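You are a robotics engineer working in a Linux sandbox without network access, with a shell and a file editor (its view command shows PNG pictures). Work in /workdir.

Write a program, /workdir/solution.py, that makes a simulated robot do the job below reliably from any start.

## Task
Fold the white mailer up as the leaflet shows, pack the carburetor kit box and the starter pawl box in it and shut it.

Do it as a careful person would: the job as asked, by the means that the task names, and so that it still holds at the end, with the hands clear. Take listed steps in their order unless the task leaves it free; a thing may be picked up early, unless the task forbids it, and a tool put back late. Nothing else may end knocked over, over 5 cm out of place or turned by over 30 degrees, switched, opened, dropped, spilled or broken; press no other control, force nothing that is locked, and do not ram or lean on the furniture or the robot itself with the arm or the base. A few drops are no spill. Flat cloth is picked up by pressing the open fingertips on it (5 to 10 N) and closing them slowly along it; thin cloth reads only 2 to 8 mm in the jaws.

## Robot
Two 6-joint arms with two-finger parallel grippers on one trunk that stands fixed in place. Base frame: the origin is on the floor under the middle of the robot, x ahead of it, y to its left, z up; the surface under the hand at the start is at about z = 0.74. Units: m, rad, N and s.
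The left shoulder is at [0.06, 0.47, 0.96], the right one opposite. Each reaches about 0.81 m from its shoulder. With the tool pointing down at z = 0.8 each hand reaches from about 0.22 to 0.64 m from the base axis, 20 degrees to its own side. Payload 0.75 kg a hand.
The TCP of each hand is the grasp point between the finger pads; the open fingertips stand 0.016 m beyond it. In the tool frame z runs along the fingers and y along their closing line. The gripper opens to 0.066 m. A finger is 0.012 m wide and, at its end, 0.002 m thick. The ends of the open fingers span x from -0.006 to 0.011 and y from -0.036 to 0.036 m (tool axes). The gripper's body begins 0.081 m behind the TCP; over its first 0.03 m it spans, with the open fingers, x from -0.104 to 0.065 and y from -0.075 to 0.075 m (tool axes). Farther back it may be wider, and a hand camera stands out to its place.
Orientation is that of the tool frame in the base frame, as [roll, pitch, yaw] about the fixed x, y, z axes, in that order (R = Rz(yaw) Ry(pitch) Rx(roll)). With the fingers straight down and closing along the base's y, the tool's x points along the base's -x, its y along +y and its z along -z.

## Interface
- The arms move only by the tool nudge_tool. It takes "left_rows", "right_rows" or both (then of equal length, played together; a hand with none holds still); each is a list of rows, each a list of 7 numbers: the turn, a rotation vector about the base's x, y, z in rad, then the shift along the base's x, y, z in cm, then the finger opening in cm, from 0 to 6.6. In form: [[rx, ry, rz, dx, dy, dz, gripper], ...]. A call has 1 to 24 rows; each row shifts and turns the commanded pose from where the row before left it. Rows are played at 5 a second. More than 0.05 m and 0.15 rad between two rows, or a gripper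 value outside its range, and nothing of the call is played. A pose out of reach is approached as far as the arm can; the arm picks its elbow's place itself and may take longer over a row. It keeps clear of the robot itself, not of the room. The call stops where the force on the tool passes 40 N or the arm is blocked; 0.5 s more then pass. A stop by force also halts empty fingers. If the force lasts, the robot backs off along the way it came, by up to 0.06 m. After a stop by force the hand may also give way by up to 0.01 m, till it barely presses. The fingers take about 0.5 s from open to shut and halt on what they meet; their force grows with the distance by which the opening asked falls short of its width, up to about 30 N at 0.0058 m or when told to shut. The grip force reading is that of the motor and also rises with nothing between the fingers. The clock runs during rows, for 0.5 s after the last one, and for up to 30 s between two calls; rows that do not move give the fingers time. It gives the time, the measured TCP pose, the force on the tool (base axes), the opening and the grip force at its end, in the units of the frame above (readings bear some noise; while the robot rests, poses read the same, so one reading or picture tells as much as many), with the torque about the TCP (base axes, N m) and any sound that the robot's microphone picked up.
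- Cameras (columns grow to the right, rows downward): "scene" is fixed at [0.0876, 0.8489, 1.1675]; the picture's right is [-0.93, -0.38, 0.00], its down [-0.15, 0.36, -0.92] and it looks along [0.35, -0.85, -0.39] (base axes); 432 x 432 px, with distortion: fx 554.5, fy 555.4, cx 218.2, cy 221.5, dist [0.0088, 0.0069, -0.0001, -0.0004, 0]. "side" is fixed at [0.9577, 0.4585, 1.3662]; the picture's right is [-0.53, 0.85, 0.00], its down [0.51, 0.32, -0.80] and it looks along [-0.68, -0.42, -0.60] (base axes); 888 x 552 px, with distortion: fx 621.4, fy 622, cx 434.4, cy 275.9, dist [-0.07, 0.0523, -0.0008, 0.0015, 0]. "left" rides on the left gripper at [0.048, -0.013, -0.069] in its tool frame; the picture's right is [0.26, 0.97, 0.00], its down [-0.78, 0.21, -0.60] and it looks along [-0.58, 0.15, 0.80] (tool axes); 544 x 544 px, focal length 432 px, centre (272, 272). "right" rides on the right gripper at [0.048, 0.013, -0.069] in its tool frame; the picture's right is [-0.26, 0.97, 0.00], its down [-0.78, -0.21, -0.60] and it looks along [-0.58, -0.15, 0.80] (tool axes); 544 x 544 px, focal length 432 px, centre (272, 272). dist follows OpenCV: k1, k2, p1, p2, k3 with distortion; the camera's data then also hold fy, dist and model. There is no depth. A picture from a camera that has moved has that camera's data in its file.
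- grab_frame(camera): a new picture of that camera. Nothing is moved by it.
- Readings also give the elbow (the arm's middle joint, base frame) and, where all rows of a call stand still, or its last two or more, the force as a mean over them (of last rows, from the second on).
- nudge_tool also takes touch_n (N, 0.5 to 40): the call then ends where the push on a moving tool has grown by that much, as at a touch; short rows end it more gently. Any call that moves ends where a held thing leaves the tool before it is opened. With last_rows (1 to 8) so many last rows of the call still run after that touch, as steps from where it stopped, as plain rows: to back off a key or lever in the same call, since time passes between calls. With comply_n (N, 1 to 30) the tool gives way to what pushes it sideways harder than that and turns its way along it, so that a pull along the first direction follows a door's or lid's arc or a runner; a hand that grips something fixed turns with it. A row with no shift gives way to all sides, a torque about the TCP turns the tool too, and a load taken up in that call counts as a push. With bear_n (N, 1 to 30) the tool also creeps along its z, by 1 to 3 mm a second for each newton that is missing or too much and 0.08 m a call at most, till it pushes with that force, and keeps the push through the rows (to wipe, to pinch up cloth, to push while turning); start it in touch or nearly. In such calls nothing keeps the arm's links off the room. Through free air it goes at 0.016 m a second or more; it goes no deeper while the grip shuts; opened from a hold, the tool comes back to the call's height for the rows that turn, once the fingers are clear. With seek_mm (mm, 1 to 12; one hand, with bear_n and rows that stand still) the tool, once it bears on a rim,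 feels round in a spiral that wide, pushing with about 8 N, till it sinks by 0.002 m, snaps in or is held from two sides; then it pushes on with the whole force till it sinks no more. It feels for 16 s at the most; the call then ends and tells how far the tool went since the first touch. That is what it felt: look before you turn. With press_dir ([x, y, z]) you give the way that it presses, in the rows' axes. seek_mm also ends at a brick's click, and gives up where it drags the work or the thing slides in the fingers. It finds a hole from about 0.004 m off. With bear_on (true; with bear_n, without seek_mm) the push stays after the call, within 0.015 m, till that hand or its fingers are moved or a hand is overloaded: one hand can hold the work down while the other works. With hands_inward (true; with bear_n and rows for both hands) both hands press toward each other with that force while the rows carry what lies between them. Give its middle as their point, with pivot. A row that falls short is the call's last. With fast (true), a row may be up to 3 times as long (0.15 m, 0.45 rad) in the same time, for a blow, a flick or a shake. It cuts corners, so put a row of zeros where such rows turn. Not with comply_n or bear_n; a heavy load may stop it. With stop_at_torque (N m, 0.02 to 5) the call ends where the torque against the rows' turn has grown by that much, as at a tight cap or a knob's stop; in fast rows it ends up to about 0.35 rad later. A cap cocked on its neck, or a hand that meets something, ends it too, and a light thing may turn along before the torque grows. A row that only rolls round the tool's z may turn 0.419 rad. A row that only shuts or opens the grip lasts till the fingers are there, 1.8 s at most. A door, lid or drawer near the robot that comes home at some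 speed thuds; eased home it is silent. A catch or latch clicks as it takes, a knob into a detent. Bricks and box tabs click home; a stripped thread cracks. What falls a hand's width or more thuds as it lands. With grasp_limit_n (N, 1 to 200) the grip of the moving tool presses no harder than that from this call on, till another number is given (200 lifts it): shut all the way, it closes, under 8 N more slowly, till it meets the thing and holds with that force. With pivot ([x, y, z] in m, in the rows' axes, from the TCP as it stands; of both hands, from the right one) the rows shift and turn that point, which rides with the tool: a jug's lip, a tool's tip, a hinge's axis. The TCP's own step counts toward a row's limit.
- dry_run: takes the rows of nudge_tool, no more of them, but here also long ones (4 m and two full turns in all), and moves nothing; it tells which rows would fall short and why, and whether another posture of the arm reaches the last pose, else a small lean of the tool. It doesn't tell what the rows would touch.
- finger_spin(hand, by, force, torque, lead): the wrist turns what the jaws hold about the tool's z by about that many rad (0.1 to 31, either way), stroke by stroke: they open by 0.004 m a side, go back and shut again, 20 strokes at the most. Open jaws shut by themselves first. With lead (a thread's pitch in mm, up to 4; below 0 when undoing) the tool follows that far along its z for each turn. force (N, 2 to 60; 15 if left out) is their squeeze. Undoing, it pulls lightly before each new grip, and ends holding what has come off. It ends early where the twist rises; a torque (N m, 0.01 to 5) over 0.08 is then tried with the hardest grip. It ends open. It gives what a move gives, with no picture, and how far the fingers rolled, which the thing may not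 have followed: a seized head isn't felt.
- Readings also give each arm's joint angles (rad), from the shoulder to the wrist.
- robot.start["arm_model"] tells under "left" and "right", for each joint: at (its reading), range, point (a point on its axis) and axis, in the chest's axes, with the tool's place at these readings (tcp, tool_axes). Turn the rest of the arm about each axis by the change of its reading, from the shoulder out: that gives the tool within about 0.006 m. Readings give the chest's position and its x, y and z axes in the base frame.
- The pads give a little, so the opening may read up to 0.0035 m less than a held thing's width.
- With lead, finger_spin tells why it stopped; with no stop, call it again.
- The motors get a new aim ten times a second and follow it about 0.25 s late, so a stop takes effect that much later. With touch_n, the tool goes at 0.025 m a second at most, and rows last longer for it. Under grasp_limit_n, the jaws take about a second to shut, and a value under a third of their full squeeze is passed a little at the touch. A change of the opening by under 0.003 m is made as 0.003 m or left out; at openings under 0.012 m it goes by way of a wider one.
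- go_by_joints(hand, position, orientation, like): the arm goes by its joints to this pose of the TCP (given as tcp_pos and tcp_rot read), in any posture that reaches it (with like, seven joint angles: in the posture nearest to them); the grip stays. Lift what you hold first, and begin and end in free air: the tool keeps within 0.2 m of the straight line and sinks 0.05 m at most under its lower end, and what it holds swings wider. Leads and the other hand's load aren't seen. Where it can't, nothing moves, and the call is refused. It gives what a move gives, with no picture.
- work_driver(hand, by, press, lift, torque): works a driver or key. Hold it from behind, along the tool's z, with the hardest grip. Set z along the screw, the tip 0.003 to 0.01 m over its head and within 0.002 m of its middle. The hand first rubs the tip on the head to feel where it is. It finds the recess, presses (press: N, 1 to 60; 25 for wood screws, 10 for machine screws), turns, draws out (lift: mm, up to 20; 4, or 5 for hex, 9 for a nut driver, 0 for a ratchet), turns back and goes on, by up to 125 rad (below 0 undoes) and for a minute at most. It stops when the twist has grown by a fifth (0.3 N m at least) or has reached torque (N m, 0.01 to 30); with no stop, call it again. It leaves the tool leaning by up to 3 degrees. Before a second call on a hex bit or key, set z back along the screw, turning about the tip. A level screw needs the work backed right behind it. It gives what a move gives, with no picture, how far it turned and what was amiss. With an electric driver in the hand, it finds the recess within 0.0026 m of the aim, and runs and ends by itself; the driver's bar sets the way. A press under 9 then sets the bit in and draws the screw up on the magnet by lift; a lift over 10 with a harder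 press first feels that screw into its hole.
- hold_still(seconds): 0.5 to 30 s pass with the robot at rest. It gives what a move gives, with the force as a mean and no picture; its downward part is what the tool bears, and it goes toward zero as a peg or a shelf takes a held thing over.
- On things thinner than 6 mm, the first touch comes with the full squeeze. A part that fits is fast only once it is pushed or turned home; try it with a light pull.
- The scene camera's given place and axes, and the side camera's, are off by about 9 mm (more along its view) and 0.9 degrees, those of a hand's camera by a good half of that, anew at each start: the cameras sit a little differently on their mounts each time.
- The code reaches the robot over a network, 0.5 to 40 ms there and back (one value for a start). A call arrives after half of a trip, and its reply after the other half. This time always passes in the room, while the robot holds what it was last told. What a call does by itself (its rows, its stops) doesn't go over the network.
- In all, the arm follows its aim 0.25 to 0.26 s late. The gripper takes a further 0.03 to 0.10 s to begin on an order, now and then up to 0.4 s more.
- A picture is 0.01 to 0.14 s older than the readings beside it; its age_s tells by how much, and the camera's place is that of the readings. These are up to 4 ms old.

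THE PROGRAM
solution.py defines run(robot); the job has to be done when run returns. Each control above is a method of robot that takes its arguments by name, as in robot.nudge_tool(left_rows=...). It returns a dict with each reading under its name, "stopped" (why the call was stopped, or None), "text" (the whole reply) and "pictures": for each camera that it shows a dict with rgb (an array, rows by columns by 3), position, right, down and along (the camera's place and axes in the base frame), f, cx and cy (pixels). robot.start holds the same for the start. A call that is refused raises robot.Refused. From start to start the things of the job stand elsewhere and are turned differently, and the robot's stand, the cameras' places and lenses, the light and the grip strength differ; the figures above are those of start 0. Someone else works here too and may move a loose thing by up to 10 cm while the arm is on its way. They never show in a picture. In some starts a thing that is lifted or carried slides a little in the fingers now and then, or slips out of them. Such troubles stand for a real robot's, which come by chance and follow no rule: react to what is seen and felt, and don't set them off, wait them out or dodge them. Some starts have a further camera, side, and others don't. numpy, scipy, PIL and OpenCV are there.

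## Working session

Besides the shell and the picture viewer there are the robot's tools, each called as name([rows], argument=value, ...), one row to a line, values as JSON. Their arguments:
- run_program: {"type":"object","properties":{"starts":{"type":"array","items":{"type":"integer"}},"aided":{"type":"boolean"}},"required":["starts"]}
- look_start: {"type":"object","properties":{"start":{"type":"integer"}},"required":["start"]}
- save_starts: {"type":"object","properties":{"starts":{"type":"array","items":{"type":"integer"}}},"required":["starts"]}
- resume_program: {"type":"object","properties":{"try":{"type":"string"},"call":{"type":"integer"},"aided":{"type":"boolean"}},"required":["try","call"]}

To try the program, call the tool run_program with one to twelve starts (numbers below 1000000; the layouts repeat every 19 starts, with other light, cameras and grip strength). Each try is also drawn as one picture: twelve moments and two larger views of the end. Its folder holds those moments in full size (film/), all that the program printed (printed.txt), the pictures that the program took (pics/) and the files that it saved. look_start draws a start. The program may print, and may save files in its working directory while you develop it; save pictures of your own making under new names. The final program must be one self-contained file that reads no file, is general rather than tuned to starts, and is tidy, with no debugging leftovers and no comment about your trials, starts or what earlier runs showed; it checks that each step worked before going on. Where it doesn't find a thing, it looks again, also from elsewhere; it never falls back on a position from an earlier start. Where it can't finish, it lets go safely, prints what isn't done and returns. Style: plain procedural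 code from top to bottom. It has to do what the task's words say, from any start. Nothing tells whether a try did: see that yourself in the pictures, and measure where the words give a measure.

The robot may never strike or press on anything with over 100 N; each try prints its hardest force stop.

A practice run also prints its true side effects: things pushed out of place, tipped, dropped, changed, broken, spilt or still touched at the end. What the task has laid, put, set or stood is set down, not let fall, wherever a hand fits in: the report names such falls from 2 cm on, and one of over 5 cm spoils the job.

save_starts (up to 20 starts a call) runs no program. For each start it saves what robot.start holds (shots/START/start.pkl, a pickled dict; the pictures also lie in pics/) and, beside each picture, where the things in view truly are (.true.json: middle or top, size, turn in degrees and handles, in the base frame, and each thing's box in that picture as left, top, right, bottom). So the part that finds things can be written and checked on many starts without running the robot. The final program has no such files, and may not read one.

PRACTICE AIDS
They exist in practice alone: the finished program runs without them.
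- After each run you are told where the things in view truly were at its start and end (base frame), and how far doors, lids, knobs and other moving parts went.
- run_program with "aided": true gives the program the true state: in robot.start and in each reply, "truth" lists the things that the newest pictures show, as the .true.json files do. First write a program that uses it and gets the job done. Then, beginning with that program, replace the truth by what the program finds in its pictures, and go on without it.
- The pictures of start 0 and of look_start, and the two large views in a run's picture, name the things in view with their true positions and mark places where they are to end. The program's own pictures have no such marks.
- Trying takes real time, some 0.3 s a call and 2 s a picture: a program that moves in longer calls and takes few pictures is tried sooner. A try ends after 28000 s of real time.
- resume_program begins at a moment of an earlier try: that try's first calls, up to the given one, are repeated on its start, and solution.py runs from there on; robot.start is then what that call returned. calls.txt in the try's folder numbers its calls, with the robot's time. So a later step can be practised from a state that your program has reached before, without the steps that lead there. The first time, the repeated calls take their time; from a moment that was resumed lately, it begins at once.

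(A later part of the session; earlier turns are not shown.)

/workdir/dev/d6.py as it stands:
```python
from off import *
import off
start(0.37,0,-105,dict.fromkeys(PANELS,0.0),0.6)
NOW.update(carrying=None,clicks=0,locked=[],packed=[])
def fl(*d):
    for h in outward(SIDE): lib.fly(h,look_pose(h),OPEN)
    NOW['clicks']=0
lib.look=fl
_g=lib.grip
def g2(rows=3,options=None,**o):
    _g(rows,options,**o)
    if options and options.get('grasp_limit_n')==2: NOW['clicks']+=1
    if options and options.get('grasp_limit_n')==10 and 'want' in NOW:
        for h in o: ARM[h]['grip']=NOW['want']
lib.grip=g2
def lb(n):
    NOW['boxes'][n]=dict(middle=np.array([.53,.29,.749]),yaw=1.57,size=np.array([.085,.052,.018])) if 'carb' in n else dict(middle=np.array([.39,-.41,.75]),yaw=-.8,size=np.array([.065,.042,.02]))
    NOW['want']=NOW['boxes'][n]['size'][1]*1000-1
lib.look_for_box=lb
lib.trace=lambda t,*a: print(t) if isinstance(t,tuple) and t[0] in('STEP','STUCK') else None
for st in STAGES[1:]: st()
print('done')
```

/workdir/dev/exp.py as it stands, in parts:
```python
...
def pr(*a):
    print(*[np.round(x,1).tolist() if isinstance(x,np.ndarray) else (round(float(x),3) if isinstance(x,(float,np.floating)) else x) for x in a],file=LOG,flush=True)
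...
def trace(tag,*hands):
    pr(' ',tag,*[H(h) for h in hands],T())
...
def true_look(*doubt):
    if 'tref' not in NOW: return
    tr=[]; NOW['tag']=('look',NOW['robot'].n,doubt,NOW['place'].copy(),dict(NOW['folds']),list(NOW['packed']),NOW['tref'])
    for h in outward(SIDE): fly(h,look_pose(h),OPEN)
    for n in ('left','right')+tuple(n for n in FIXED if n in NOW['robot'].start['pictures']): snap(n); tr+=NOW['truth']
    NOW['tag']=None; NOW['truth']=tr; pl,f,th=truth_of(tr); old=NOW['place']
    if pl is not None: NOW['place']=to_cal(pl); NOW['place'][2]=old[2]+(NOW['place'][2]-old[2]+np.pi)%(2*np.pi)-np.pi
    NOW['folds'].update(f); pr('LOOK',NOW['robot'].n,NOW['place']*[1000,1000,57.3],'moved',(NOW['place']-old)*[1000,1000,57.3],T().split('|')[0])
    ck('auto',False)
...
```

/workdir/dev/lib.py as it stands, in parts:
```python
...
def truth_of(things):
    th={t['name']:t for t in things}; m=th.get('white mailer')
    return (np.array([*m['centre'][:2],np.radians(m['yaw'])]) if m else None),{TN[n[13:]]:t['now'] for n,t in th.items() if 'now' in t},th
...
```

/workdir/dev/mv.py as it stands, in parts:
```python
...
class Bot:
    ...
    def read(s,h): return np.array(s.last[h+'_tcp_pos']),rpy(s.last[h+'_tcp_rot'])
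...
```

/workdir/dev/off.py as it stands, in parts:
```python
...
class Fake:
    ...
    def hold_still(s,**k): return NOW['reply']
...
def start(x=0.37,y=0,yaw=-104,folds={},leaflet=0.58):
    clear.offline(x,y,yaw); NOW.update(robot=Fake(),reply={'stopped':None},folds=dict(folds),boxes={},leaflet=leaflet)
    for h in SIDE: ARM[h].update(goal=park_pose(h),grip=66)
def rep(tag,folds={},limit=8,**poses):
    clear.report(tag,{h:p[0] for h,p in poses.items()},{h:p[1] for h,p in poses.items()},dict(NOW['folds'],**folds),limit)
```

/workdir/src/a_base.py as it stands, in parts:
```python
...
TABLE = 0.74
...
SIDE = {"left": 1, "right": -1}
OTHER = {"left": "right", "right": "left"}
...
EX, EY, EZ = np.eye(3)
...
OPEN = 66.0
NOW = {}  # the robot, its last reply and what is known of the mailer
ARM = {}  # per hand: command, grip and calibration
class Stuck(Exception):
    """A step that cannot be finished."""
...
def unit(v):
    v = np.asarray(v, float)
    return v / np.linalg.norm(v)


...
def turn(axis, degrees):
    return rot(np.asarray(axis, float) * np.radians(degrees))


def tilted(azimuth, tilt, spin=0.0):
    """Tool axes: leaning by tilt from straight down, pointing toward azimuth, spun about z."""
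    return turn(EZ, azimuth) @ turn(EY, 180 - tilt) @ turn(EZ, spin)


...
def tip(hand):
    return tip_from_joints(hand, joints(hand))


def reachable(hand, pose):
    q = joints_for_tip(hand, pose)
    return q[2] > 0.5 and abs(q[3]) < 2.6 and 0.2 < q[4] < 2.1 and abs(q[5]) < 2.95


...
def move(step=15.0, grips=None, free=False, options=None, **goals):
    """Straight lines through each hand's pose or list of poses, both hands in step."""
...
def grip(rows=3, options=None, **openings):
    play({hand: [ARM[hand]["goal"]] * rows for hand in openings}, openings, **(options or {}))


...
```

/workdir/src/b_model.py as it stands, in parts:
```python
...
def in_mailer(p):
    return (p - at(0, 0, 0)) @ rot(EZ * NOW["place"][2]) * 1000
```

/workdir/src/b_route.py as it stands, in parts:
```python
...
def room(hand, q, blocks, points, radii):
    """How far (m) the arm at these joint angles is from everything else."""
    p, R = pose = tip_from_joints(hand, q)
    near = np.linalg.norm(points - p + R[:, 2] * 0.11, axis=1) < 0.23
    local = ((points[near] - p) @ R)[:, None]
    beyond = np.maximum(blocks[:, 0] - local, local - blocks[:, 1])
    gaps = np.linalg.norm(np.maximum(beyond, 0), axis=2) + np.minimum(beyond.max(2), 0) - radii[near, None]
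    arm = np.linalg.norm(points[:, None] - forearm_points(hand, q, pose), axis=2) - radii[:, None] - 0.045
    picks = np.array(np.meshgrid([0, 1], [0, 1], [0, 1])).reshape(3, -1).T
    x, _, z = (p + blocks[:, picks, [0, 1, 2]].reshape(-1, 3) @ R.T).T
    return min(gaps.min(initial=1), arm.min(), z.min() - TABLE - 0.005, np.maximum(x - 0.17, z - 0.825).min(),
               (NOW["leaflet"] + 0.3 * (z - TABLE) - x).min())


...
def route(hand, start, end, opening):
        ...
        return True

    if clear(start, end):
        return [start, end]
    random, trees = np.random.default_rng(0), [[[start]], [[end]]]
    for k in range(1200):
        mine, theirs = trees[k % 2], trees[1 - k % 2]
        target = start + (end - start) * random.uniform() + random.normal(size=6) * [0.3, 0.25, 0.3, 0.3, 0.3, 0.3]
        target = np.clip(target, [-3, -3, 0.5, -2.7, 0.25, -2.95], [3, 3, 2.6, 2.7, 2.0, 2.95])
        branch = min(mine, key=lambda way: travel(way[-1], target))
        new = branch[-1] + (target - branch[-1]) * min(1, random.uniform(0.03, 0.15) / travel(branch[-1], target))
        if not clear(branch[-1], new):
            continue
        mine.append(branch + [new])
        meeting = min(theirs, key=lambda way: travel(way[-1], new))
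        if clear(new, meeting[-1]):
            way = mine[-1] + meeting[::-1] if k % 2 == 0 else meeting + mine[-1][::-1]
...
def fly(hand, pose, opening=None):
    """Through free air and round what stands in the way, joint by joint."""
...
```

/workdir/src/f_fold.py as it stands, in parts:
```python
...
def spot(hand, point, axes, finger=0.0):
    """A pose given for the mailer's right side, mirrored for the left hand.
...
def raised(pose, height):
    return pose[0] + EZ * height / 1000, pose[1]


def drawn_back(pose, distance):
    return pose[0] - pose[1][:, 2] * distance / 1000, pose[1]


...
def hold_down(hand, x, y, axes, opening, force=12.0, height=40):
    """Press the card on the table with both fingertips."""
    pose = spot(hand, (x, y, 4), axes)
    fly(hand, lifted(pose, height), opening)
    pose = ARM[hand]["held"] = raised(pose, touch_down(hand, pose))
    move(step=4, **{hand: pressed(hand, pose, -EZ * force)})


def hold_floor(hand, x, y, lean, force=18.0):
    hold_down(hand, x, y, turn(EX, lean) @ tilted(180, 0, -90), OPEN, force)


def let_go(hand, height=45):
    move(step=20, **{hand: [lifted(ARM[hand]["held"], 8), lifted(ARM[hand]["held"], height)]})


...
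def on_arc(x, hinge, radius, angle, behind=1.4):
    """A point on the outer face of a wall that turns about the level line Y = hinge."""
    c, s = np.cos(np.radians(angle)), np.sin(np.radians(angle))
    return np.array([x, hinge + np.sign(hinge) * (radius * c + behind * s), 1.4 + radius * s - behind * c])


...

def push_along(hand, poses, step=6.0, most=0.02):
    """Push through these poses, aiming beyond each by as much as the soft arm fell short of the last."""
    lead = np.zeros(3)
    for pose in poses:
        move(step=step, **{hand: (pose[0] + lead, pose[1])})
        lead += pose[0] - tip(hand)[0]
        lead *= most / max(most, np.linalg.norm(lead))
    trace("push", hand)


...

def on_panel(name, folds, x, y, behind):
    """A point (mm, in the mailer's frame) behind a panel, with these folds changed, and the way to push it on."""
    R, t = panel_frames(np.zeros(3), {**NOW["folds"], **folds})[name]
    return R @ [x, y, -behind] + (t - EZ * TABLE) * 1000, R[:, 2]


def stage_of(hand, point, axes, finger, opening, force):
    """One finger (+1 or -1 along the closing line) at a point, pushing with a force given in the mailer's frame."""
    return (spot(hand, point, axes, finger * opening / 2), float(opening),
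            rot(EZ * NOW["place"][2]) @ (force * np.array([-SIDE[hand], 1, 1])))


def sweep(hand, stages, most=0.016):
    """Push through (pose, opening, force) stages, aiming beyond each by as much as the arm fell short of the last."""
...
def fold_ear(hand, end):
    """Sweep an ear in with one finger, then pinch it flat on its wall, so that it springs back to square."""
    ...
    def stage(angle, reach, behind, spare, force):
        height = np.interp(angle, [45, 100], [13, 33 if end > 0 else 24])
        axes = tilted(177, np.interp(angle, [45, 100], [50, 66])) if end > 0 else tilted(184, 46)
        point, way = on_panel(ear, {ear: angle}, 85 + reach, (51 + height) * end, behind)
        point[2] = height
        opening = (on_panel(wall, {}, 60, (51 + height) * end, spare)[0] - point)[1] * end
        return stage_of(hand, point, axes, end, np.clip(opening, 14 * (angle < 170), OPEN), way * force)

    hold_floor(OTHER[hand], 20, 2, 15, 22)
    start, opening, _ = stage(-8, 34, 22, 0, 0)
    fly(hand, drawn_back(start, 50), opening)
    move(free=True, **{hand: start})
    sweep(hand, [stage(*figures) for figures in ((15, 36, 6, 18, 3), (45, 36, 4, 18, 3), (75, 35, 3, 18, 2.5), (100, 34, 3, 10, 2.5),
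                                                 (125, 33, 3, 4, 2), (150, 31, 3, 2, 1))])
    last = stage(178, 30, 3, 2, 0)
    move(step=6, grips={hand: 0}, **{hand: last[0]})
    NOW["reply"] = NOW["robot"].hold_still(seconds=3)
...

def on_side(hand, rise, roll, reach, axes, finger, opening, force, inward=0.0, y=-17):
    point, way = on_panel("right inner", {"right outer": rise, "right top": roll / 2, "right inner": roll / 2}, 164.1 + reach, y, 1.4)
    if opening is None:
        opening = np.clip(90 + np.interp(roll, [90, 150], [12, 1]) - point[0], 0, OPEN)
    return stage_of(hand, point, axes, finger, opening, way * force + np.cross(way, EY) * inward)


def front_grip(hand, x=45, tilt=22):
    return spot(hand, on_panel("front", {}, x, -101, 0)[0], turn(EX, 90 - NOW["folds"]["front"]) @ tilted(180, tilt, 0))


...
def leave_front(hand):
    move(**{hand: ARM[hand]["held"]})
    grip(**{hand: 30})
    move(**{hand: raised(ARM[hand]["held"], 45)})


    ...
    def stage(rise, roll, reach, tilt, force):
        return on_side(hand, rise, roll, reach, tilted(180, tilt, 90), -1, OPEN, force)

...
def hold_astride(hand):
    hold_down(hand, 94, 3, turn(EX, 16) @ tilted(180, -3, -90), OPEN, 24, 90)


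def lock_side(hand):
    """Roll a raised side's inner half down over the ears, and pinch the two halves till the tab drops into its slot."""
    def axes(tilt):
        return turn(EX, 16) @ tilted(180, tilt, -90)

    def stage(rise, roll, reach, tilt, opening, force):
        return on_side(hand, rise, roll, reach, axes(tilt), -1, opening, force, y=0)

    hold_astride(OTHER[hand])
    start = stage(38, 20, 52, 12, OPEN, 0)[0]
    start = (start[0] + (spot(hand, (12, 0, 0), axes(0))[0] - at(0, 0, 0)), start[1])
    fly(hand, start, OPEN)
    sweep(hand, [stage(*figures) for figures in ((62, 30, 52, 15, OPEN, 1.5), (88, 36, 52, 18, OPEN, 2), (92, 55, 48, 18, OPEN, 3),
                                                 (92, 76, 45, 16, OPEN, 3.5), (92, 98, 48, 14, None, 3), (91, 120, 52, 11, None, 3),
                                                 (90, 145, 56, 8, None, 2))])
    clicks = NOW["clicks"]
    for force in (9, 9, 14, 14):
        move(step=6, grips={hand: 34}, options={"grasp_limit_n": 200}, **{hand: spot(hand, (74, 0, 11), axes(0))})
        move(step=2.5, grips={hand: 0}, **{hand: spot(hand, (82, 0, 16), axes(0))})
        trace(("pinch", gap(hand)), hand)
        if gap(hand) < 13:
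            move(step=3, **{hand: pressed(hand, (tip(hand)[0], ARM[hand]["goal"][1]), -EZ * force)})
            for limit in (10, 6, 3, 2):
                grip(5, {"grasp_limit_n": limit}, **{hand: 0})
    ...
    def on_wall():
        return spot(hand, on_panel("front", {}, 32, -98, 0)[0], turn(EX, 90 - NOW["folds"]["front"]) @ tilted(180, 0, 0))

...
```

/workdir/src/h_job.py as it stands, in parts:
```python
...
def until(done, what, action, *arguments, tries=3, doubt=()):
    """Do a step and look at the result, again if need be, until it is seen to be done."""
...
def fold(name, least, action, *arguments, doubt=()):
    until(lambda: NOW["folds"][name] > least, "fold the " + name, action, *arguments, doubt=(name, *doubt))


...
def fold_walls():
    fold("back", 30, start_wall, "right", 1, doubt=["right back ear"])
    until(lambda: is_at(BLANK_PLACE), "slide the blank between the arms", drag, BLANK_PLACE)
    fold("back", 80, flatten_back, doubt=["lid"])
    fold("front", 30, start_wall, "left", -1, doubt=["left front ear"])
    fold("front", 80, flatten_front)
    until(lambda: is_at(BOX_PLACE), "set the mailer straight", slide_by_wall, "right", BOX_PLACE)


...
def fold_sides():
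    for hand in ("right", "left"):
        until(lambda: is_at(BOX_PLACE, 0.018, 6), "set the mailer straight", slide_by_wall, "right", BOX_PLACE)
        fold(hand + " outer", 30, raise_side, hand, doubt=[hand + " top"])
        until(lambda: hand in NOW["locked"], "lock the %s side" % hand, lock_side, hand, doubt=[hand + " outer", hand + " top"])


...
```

View /workdir/pics/m.png

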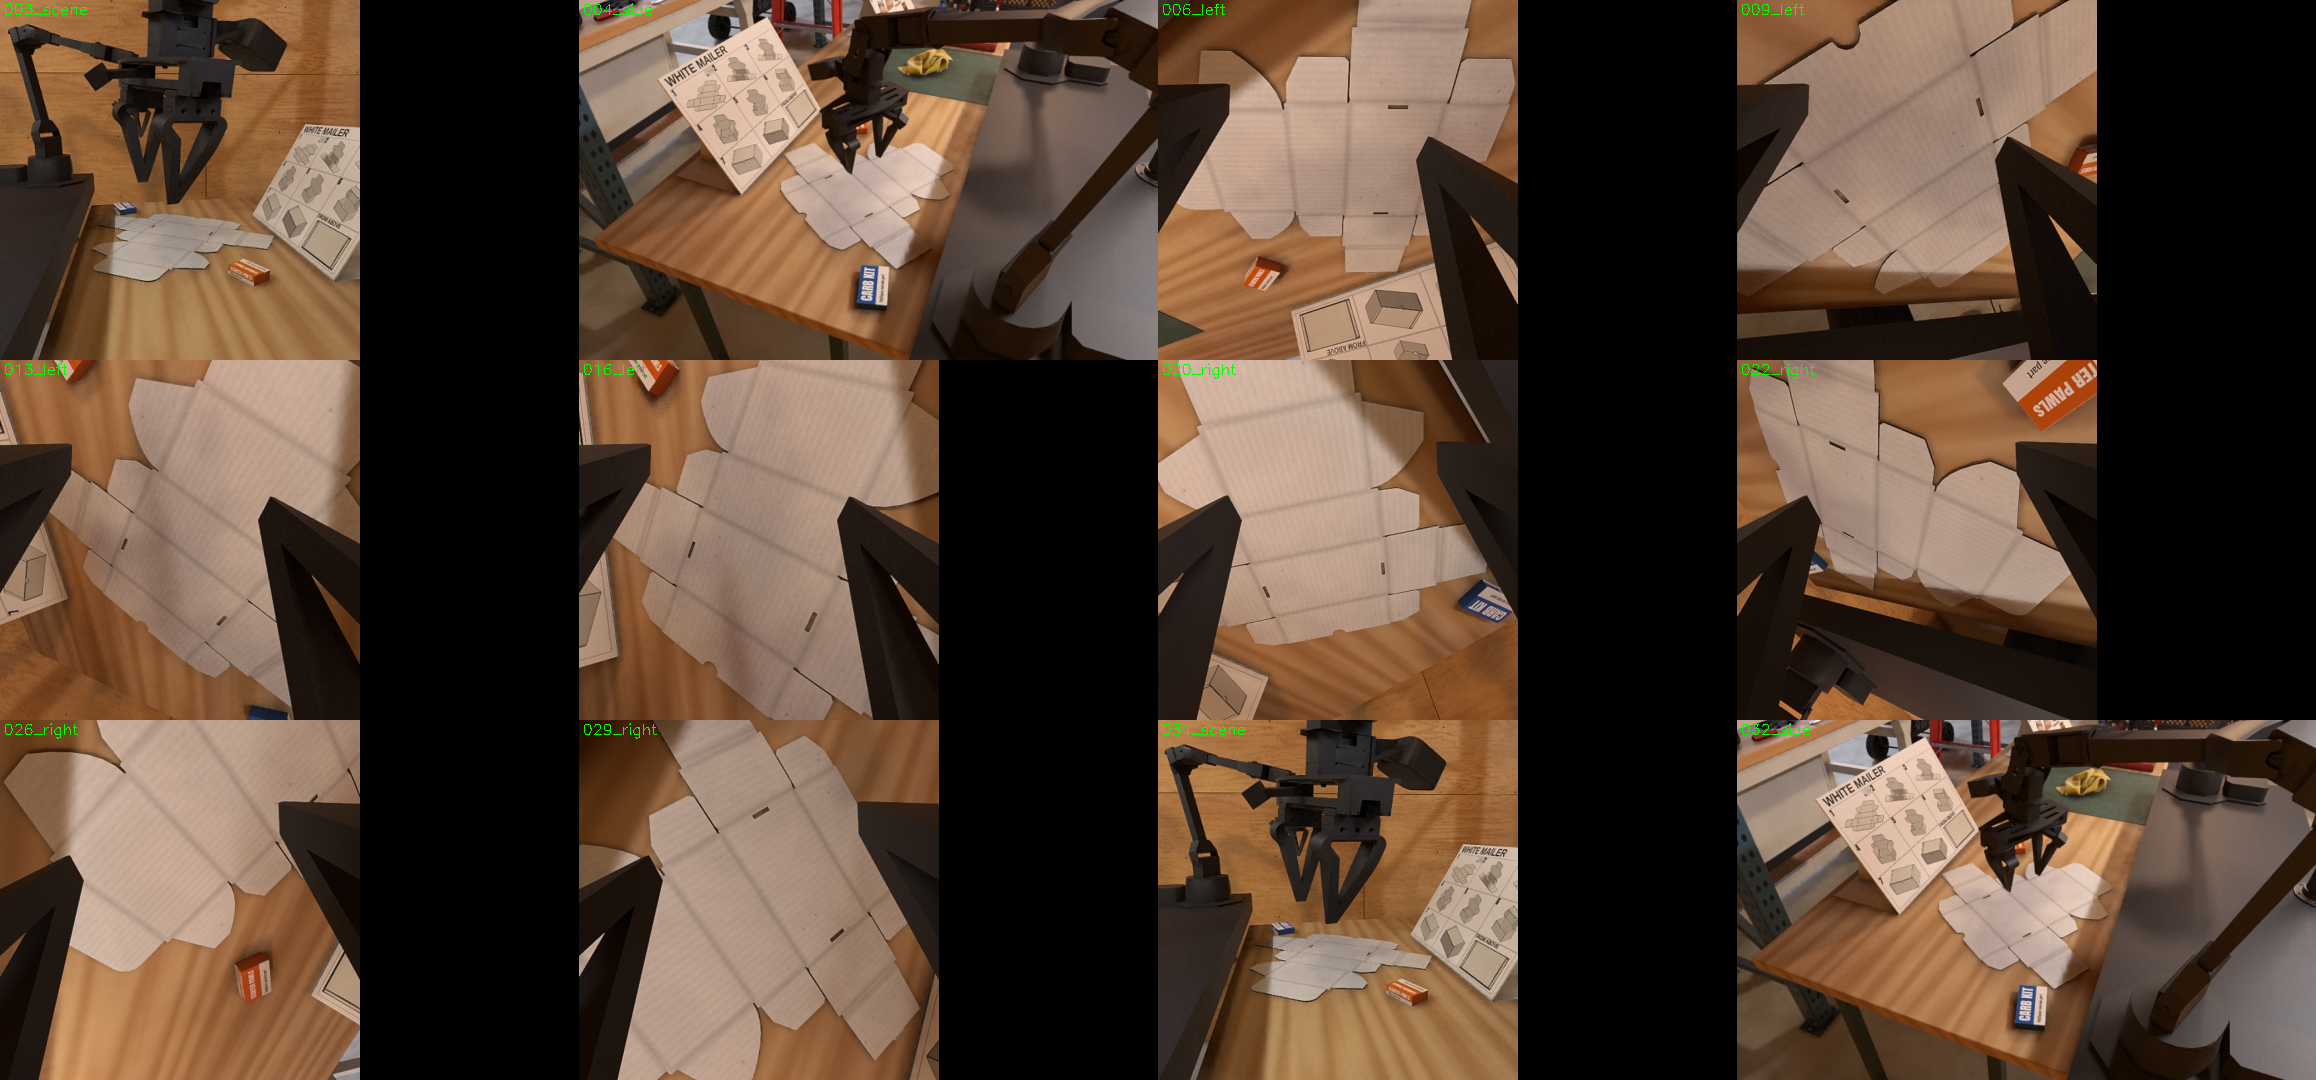

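```bash
cd /workdir; python3 - <<'E'
import pickle
s=pickle.load(open('shots/5/start.pkl','rb'))
m=s['arm_model']['left']
print({k:(v if k not in('tool_axes',) else 0) for k,v in m.items()} if isinstance(m,dict) else m)
E
```

```text
{'at': [0.36425, -0.08604, 0.0, 1.74341, -0.00035, 1.50378, 0.36163], 'range': [[-3.05433, 3.05433], [-1.81514, 1.22173], [0.0, 0.0], [0.03491, 3.10669], [-3.05433, 3.05433], [-1.8326, 2.19911], [-3.05433, 3.05433]], 'point': [[0.06, 0.47, -0.048], [0.06, 0.47, 0.0], [0.06, 0.47, 0.0], [0.0914, 0.458, 0.304], [0.2775, 0.3871, 0.2867], [0.3706, 0.3516, 0.278], [0.3687, 0.3523, 0.1733]], 'axis': [[0.0, 0.0, -1.0], [0.3562, 0.9344, 0.0], [0.0, 0.0, 0.0], [0.3562, 0.9344, 0.0], [-0.9309, 0.3549, 0.0865], [0.3563, 0.9344, 0.0004], [0.0182, -0.0074, 0.9998]], 'slides': [False, False, False, False, False, False, False], 'tcp': [0.3671, 0.353, 0.0783], 'tool_axes': 0}
```

```bash
cd /workdir; cat > dev/ed.py <<'E'
def sub(f,a,b):
    f='/workdir/'+f; s=open(f).read(); assert s.count(a)==1,(f,a,s.count(a)); open(f,'w').write(s.replace(a,b))
def between(f,a,b,new):
    f='/workdir/'+f; s=open(f).read(); assert s.count(a)==1,(f,a,s.count(a)); i=s.index(a); j=s.index(b,i) if b else len(s); open(f,'w').write(s[:i]+new+s[j:])
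E
cd dev; python3 - <<'E'
from ed import *
sub('src/a_base.py','return q[2] > 0.5 and abs','return q[1] < 1.2 and 0.5 < q[2] < 2.45 and abs')
sub('src/b_route.py','x, _, z = (p + blocks','x, y, z = (p + blocks')
sub('src/b_route.py','''(NOW["leaflet"] + 0.3 * (z - TABLE) - x).min())''','''np.hypot(x - 0.06, np.abs(y) - 0.47).min() - 0.08, (NOW["leaflet"] + 0.3 * (z - TABLE) - x).min())''')
sub('src/b_route.py','[3, 3, 2.6, 2.7, 2.0, 2.95]','[3, 1.2, 2.45, 2.7, 2.0, 2.95]')
between('src/f_fold.py','def push_along','def on_panel','''def bend_wall(hand, on_wall, end, first, last):
    """Push a wall round its crease until the fingertips have come to the last angle, and keep it there a while.

    Each aim lies beyond the wall by as much as the soft arm fell short of the one before.
    """
    lead = np.zeros(3)
    for angle in [*np.linspace(first, last - 8, 7), *np.arange(last - 4, last + 16, 2)]:
        pose = on_wall(angle)
        if not move(step=6, **{hand: (pose[0] + lead, pose[1])}):
            raise Stuck("the %s hand was held up" % hand)
        _, y, z = in_mailer(tip(hand)[0])
        if np.degrees(np.arctan2(z - 1.4, y * end - 51.5)) > last - 1:
            break
        if angle < last - 6:
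            lead += pose[0] - tip(hand)[0]
            lead *= 0.02 / max(0.02, np.linalg.norm(lead))
    NOW["reply"] = NOW["robot"].hold_still(seconds=4)
    trace(("flat", angle), hand)


def hold_side(hand):
    hold_down(hand, 146, 0, tilted(180, 38, 0), OPEN, 22)


def flatten_back():
    """Fold the back wall far down over the floor by its lid, so that it springs back to upright."""
    def on_lid(angle, out=0.0):
        slope = np.radians(angle + np.interp(angle, [34, 125, 150], [0, 6, 0]))
        up = np.interp(angle, [105, 150], [32, -6])
        point = on_arc(55, 51.5, 69.2, angle, 0) + [0, up * np.cos(slope) + 4 * np.sin(slope), up * np.sin(slope) - 4 * np.cos(slope)]
        axes = tilted(np.interp(angle, [90, 150], [195, 180]), np.interp(angle, [35, 60, 90, 150], [77, 82, 70, 42]), 0)
        return spot("right", point - unit(axes[:, 2] * [1, 1, 0]) * out, axes)

    first = min(NOW["folds"]["back"] - 6, 70)
    hold_side("left")
    fly("right", raised(on_lid(first, 95), 15), 0)
    move(free=True, step=10, right=on_lid(first, 95))
    move(step=10, right=on_lid(first))
    bend_wall("right", on_lid, 1, first + 14, 146 if first < 60 else 151)
    move(step=12, right=[on_lid(angle) for angle in (145, 130, 110, 90, 76)] + [on_lid(74, 80)])
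    NOW["folds"].update({"back": 87, "lid": 2, "left back ear": -19, "right back ear": -19})
    let_go("left")
    trace("out", "right")


def flatten_front():
    """Fold the front wall far down over the floor, so that it springs back to upright."""
    def on_front(angle):
        axes = turn(EX, np.interp(angle, [50, 150], [5, 24])) @ tilted(180, 0, -90)
        point = on_arc(-15, -51.5, np.interp(angle, [40, 60, 140], [64, 58, 54]), angle, np.interp(angle, [40, 90, 175], [12, 7, 3]))
        return spot("right", point, axes)

    first = min(NOW["folds"]["front"] - 12, 60)
    hold_side("left")
    start = on_front(first)
    start = (start[0] + at(0, -14, 0) - at(0, 0, 0), start[1])
    fly("right", raised(start, 30), 0)
    move(free=True, step=10, right=start)
    bend_wall("right", on_front, -1, first + 4, 152 if first < 55 else 156)
    move(step=10, right=[on_front(angle) for angle in (140, 120, 100, 75)] + [raised(on_front(68), 70)])
    NOW["folds"].update({"front": 87, "left front ear": -10, "right front ear": -16})
    let_go("left")
    trace("out", "right")


''')
between('src/f_fold.py','    hold_floor(OTHER[hand], 20, 2, 15, 22)','def on_side','''    first, stand = min(NOW["folds"]["%s %s ear" % (hand, wall)], 80), NOW["folds"][wall]
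    hold_floor(OTHER[hand], 20, 2, 15, 22)
    start, opening, _ = stage(first - 8, 34, 22 if first < 30 else 12, 18 * (first > 30), 0)
    fly(hand, drawn_back(start, 50), opening)
    move(free=True, **{hand: start})
    sweep(hand, [stage(*figures) for figures in ((-10, 36, 10, 18, 2), (15, 36, 6, 18, 3), (45, 36, 4, 18, 3), (75, 35, 3, 18, 2.5),
                                                 (100, 34, 3, 10, 2.5), (125, 33, 3, 4, 2), (150, 31, 3, 2, 1)) if figures[0] > first])
    move(step=6, grips={hand: 0}, **{hand: stage(178, 30, 3, 2, 0)[0]})
    NOW["reply"] = NOW["robot"].hold_still(seconds=3)
    trace("pinch", hand)
    NOW["folds"][wall] = 91  # let go from the inner side, the wall rests more upright
    for pose, opening, _ in (stage(140, 33, 5, 1.4, 0), stage(92, 38, 8, 1.4, 0), stage(92, 38, 8, 16, 0)):
        move(step=8, grips={hand: opening}, **{hand: pose})
        trace(round(opening), hand)
    move(**{hand: drawn_back(pose, 60)})
    NOW["folds"].update({wall: max(stand, 86), "%s %s ear" % (hand, wall): 98})
    let_go(OTHER[hand], 90)
    trace("out", hand)


''')
sub('src/f_fold.py','''    move(**{hand: ARM[hand]["held"]})
    grip(**{hand: 30})
    move(**{hand: raised(ARM[hand]["held"], 45)})''','''    stand = NOW["folds"]["front"]
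    NOW["folds"]["front"] = 91
    move(step=6, **{hand: [ARM[hand]["held"], front_grip(hand)]})
    grip(**{hand: 30})
    move(**{hand: raised(front_grip(hand), 45)})
    NOW["folds"]["front"] = stand''')
between('src/f_fold.py','''    hold_astride(OTHER[hand])
    start = stage(38''','    clicks = NOW["clicks"]','''    def on_outer(rise, tilt, behind, force):
        point, way = on_panel("right outer", {"right outer": rise}, 88.2 + 52, 0, behind)
        return stage_of(hand, point, axes(tilt), 1, OPEN, way * force)

    hold_astride(OTHER[hand])
    if NOW["folds"][hand + " inner"] < 30:
        start = stage(38, 20, 52, 12, OPEN, 0)[0]
        fly(hand, (start[0] + (spot(hand, (12, 0, 0), axes(0))[0] - at(0, 0, 0)), start[1]), OPEN)
        sweep(hand, [stage(*figures) for figures in ((62, 30, 52, 15, OPEN, 1.5), (88, 36, 52, 18, OPEN, 2), (92, 55, 48, 18, OPEN, 3),
                                                     (92, 76, 45, 16, OPEN, 3.5), (92, 98, 48, 14, None, 3))])
    else:
        rise = NOW["folds"][hand + " outer"]
        start = on_outer(rise, 42, 16, 0)[0]
        fly(hand, drawn_back(start, 50), OPEN)
        move(free=True, step=10, **{hand: start})
        sweep(hand, [on_outer(angle, tilt, 1.4, 2) for angle, tilt in ((66, 40), (80, 36), (91, 30)) if angle > rise])
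    sweep(hand, [stage(91, 120, 52, 11, None, 3), stage(90, 145, 56, 8, None, 2)])
''')
sub('src/h_job.py','fold("back", 80, flatten_back','fold("back", 83, flatten_back')
sub('src/h_job.py','fold("front", 80, flatten_front','fold("front", 83, flatten_front')
sub('src/h_job.py','''        until(lambda: hand in NOW["locked"]''','''        if not NOW["locked"]:
            for wall, end in (("back", 1), ("front", -1)):
                if NOW["folds"][wall] < 83.5:
                    fold_ear(OTHER[hand], end)
                    look(wall)
        until(lambda: hand in NOW["locked"]''')
sub('dev/exp.py',"tr+=NOW['truth']","tr+=NOW['truth']\n    NOW['unseen']=[d for d in doubt if d not in truth_of(tr)[1]]\n    if NOW['unseen']: pr('UNSEEN',NOW['unseen'])")
E
cat > d8.py <<'E'
from off import *
F={n:0. for n in PANELS}; F.update({'back':86,'front':86,'lid':2,'right outer':52,'right top':41,'right inner':68}); F.update({h+' '+w+' ear':98 for h in SIDE for w in('front','back')})
start(0.36,0,-90,F,0.6); NOW.update(clicks=0,locked=[],carrying=None)
_m=lib.move
def mv(step=15,grips=None,free=False,options=None,**g):
    _m(step,grips,free,options,**g)
    if 'right' in g: rep('',{},8,right=(ARM['right']['goal'],ARM['right']['grip']),left=(ARM['left']['goal'],66))
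lib.move=mv
lock_side('right')
E
python3 d8.py | head -8 | cut -c1-220; python3 d6.py | grep -v STEP | uniq
```

```text
 rq[2.2 2.0 0.4 1.9] lq[1.6 -0.4 0.8 -1.8] r.f-/right inner=-2
 rq[2.1 1.8 0.3 2.1] lq[1.6 -0.4 0.8 -1.8] r.f+/right top=-6 r.f+/right inner=-6 r.f+/right outer=-4 r.f-/right inner=4
   TIGHT right ['start_wall:96'] 2
   TIGHT right ['sweep:187'] 6
   TIGHT right ['sweep:187'] 5
   TIGHT right ['lock_side:318'] 8
   TIGHT left ['sweep:187'] 6
   TIGHT left ['sweep:187'] 5
   TIGHT left ['lock_side:318'] 8
doneTraceback (most recent call last):
  File "/workdir/dev/d8.py", line 9, in <module>
    lock_side('right')
    ~~~~~~~~~^^^^^^^^^
  File "/workdir/src/f_fold.py", line 314, in lock_side
    sweep(hand, [on_outer(angle, tilt, 1.4, 2) for angle, tilt in ((66, 40), (80, 36), (91, 30)) if angle > rise])
    ~~~~~^^^^^^^^^^^^^^^^^^^^^^^^^^^^^^^^^^^^^^^^^^^^^^^^^^^^^^^^^^^^^^^^^^^^^^^^^^^^^^^^^^^^^^^^^^^^^^^^^^^^^^^^^
  File "/workdir/src/f_fold.py", line 188, in sweep
    raise Stuck("the %s hand was held up" % hand)
lib.Stuck: the right hand was held up
```

```bash
cd /workdir; ls; wc -l src/*.py dev/*.py; cat solution.py
```

```text
bak
dev
pics
runs
shots
solution.py
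src
start0
   255 src/a_base.py
   109 src/b_model.py
   118 src/b_route.py
   234 src/c_see.py
   119 src/d_cal.py
     7 src/e_look.py
   422 src/f_fold.py
   193 src/g_pack.py
   100 src/h_job.py
     5 dev/aided_stub.py
    23 dev/cal1.py
    40 dev/cal2.py
    41 dev/cal3.py
    58 dev/clear.py
    15 dev/d1.py
    12 dev/d2.py
    36 dev/d3.py
    14 dev/d4.py
     5 dev/d5.py
    22 dev/d6.py
    19 dev/d7.py
     9 dev/d8.py
     4 dev/ed.py
   156 dev/exp.py
    52 dev/fing.py
    11 dev/fr3.py
    10 dev/fr4.py
    13 dev/fric.py
    19 dev/geo0.py
    13 dev/handview.py
    52 dev/kin.py
    16 dev/kp.py
    11 dev/lib.py
    74 dev/model.py
    14 dev/mont.py
    64 dev/mv.py
    26 dev/off.py
    26 dev/rect0.py
    18 dev/sag.py
    21 dev/sag2.py
     8 dev/t_search.py
    15 dev/t_top.py
  2479 total
import sys
sys.path.insert(0,'/workdir/dev')
from exp import *
def run(robot):
    use_truth(); go(robot)
```

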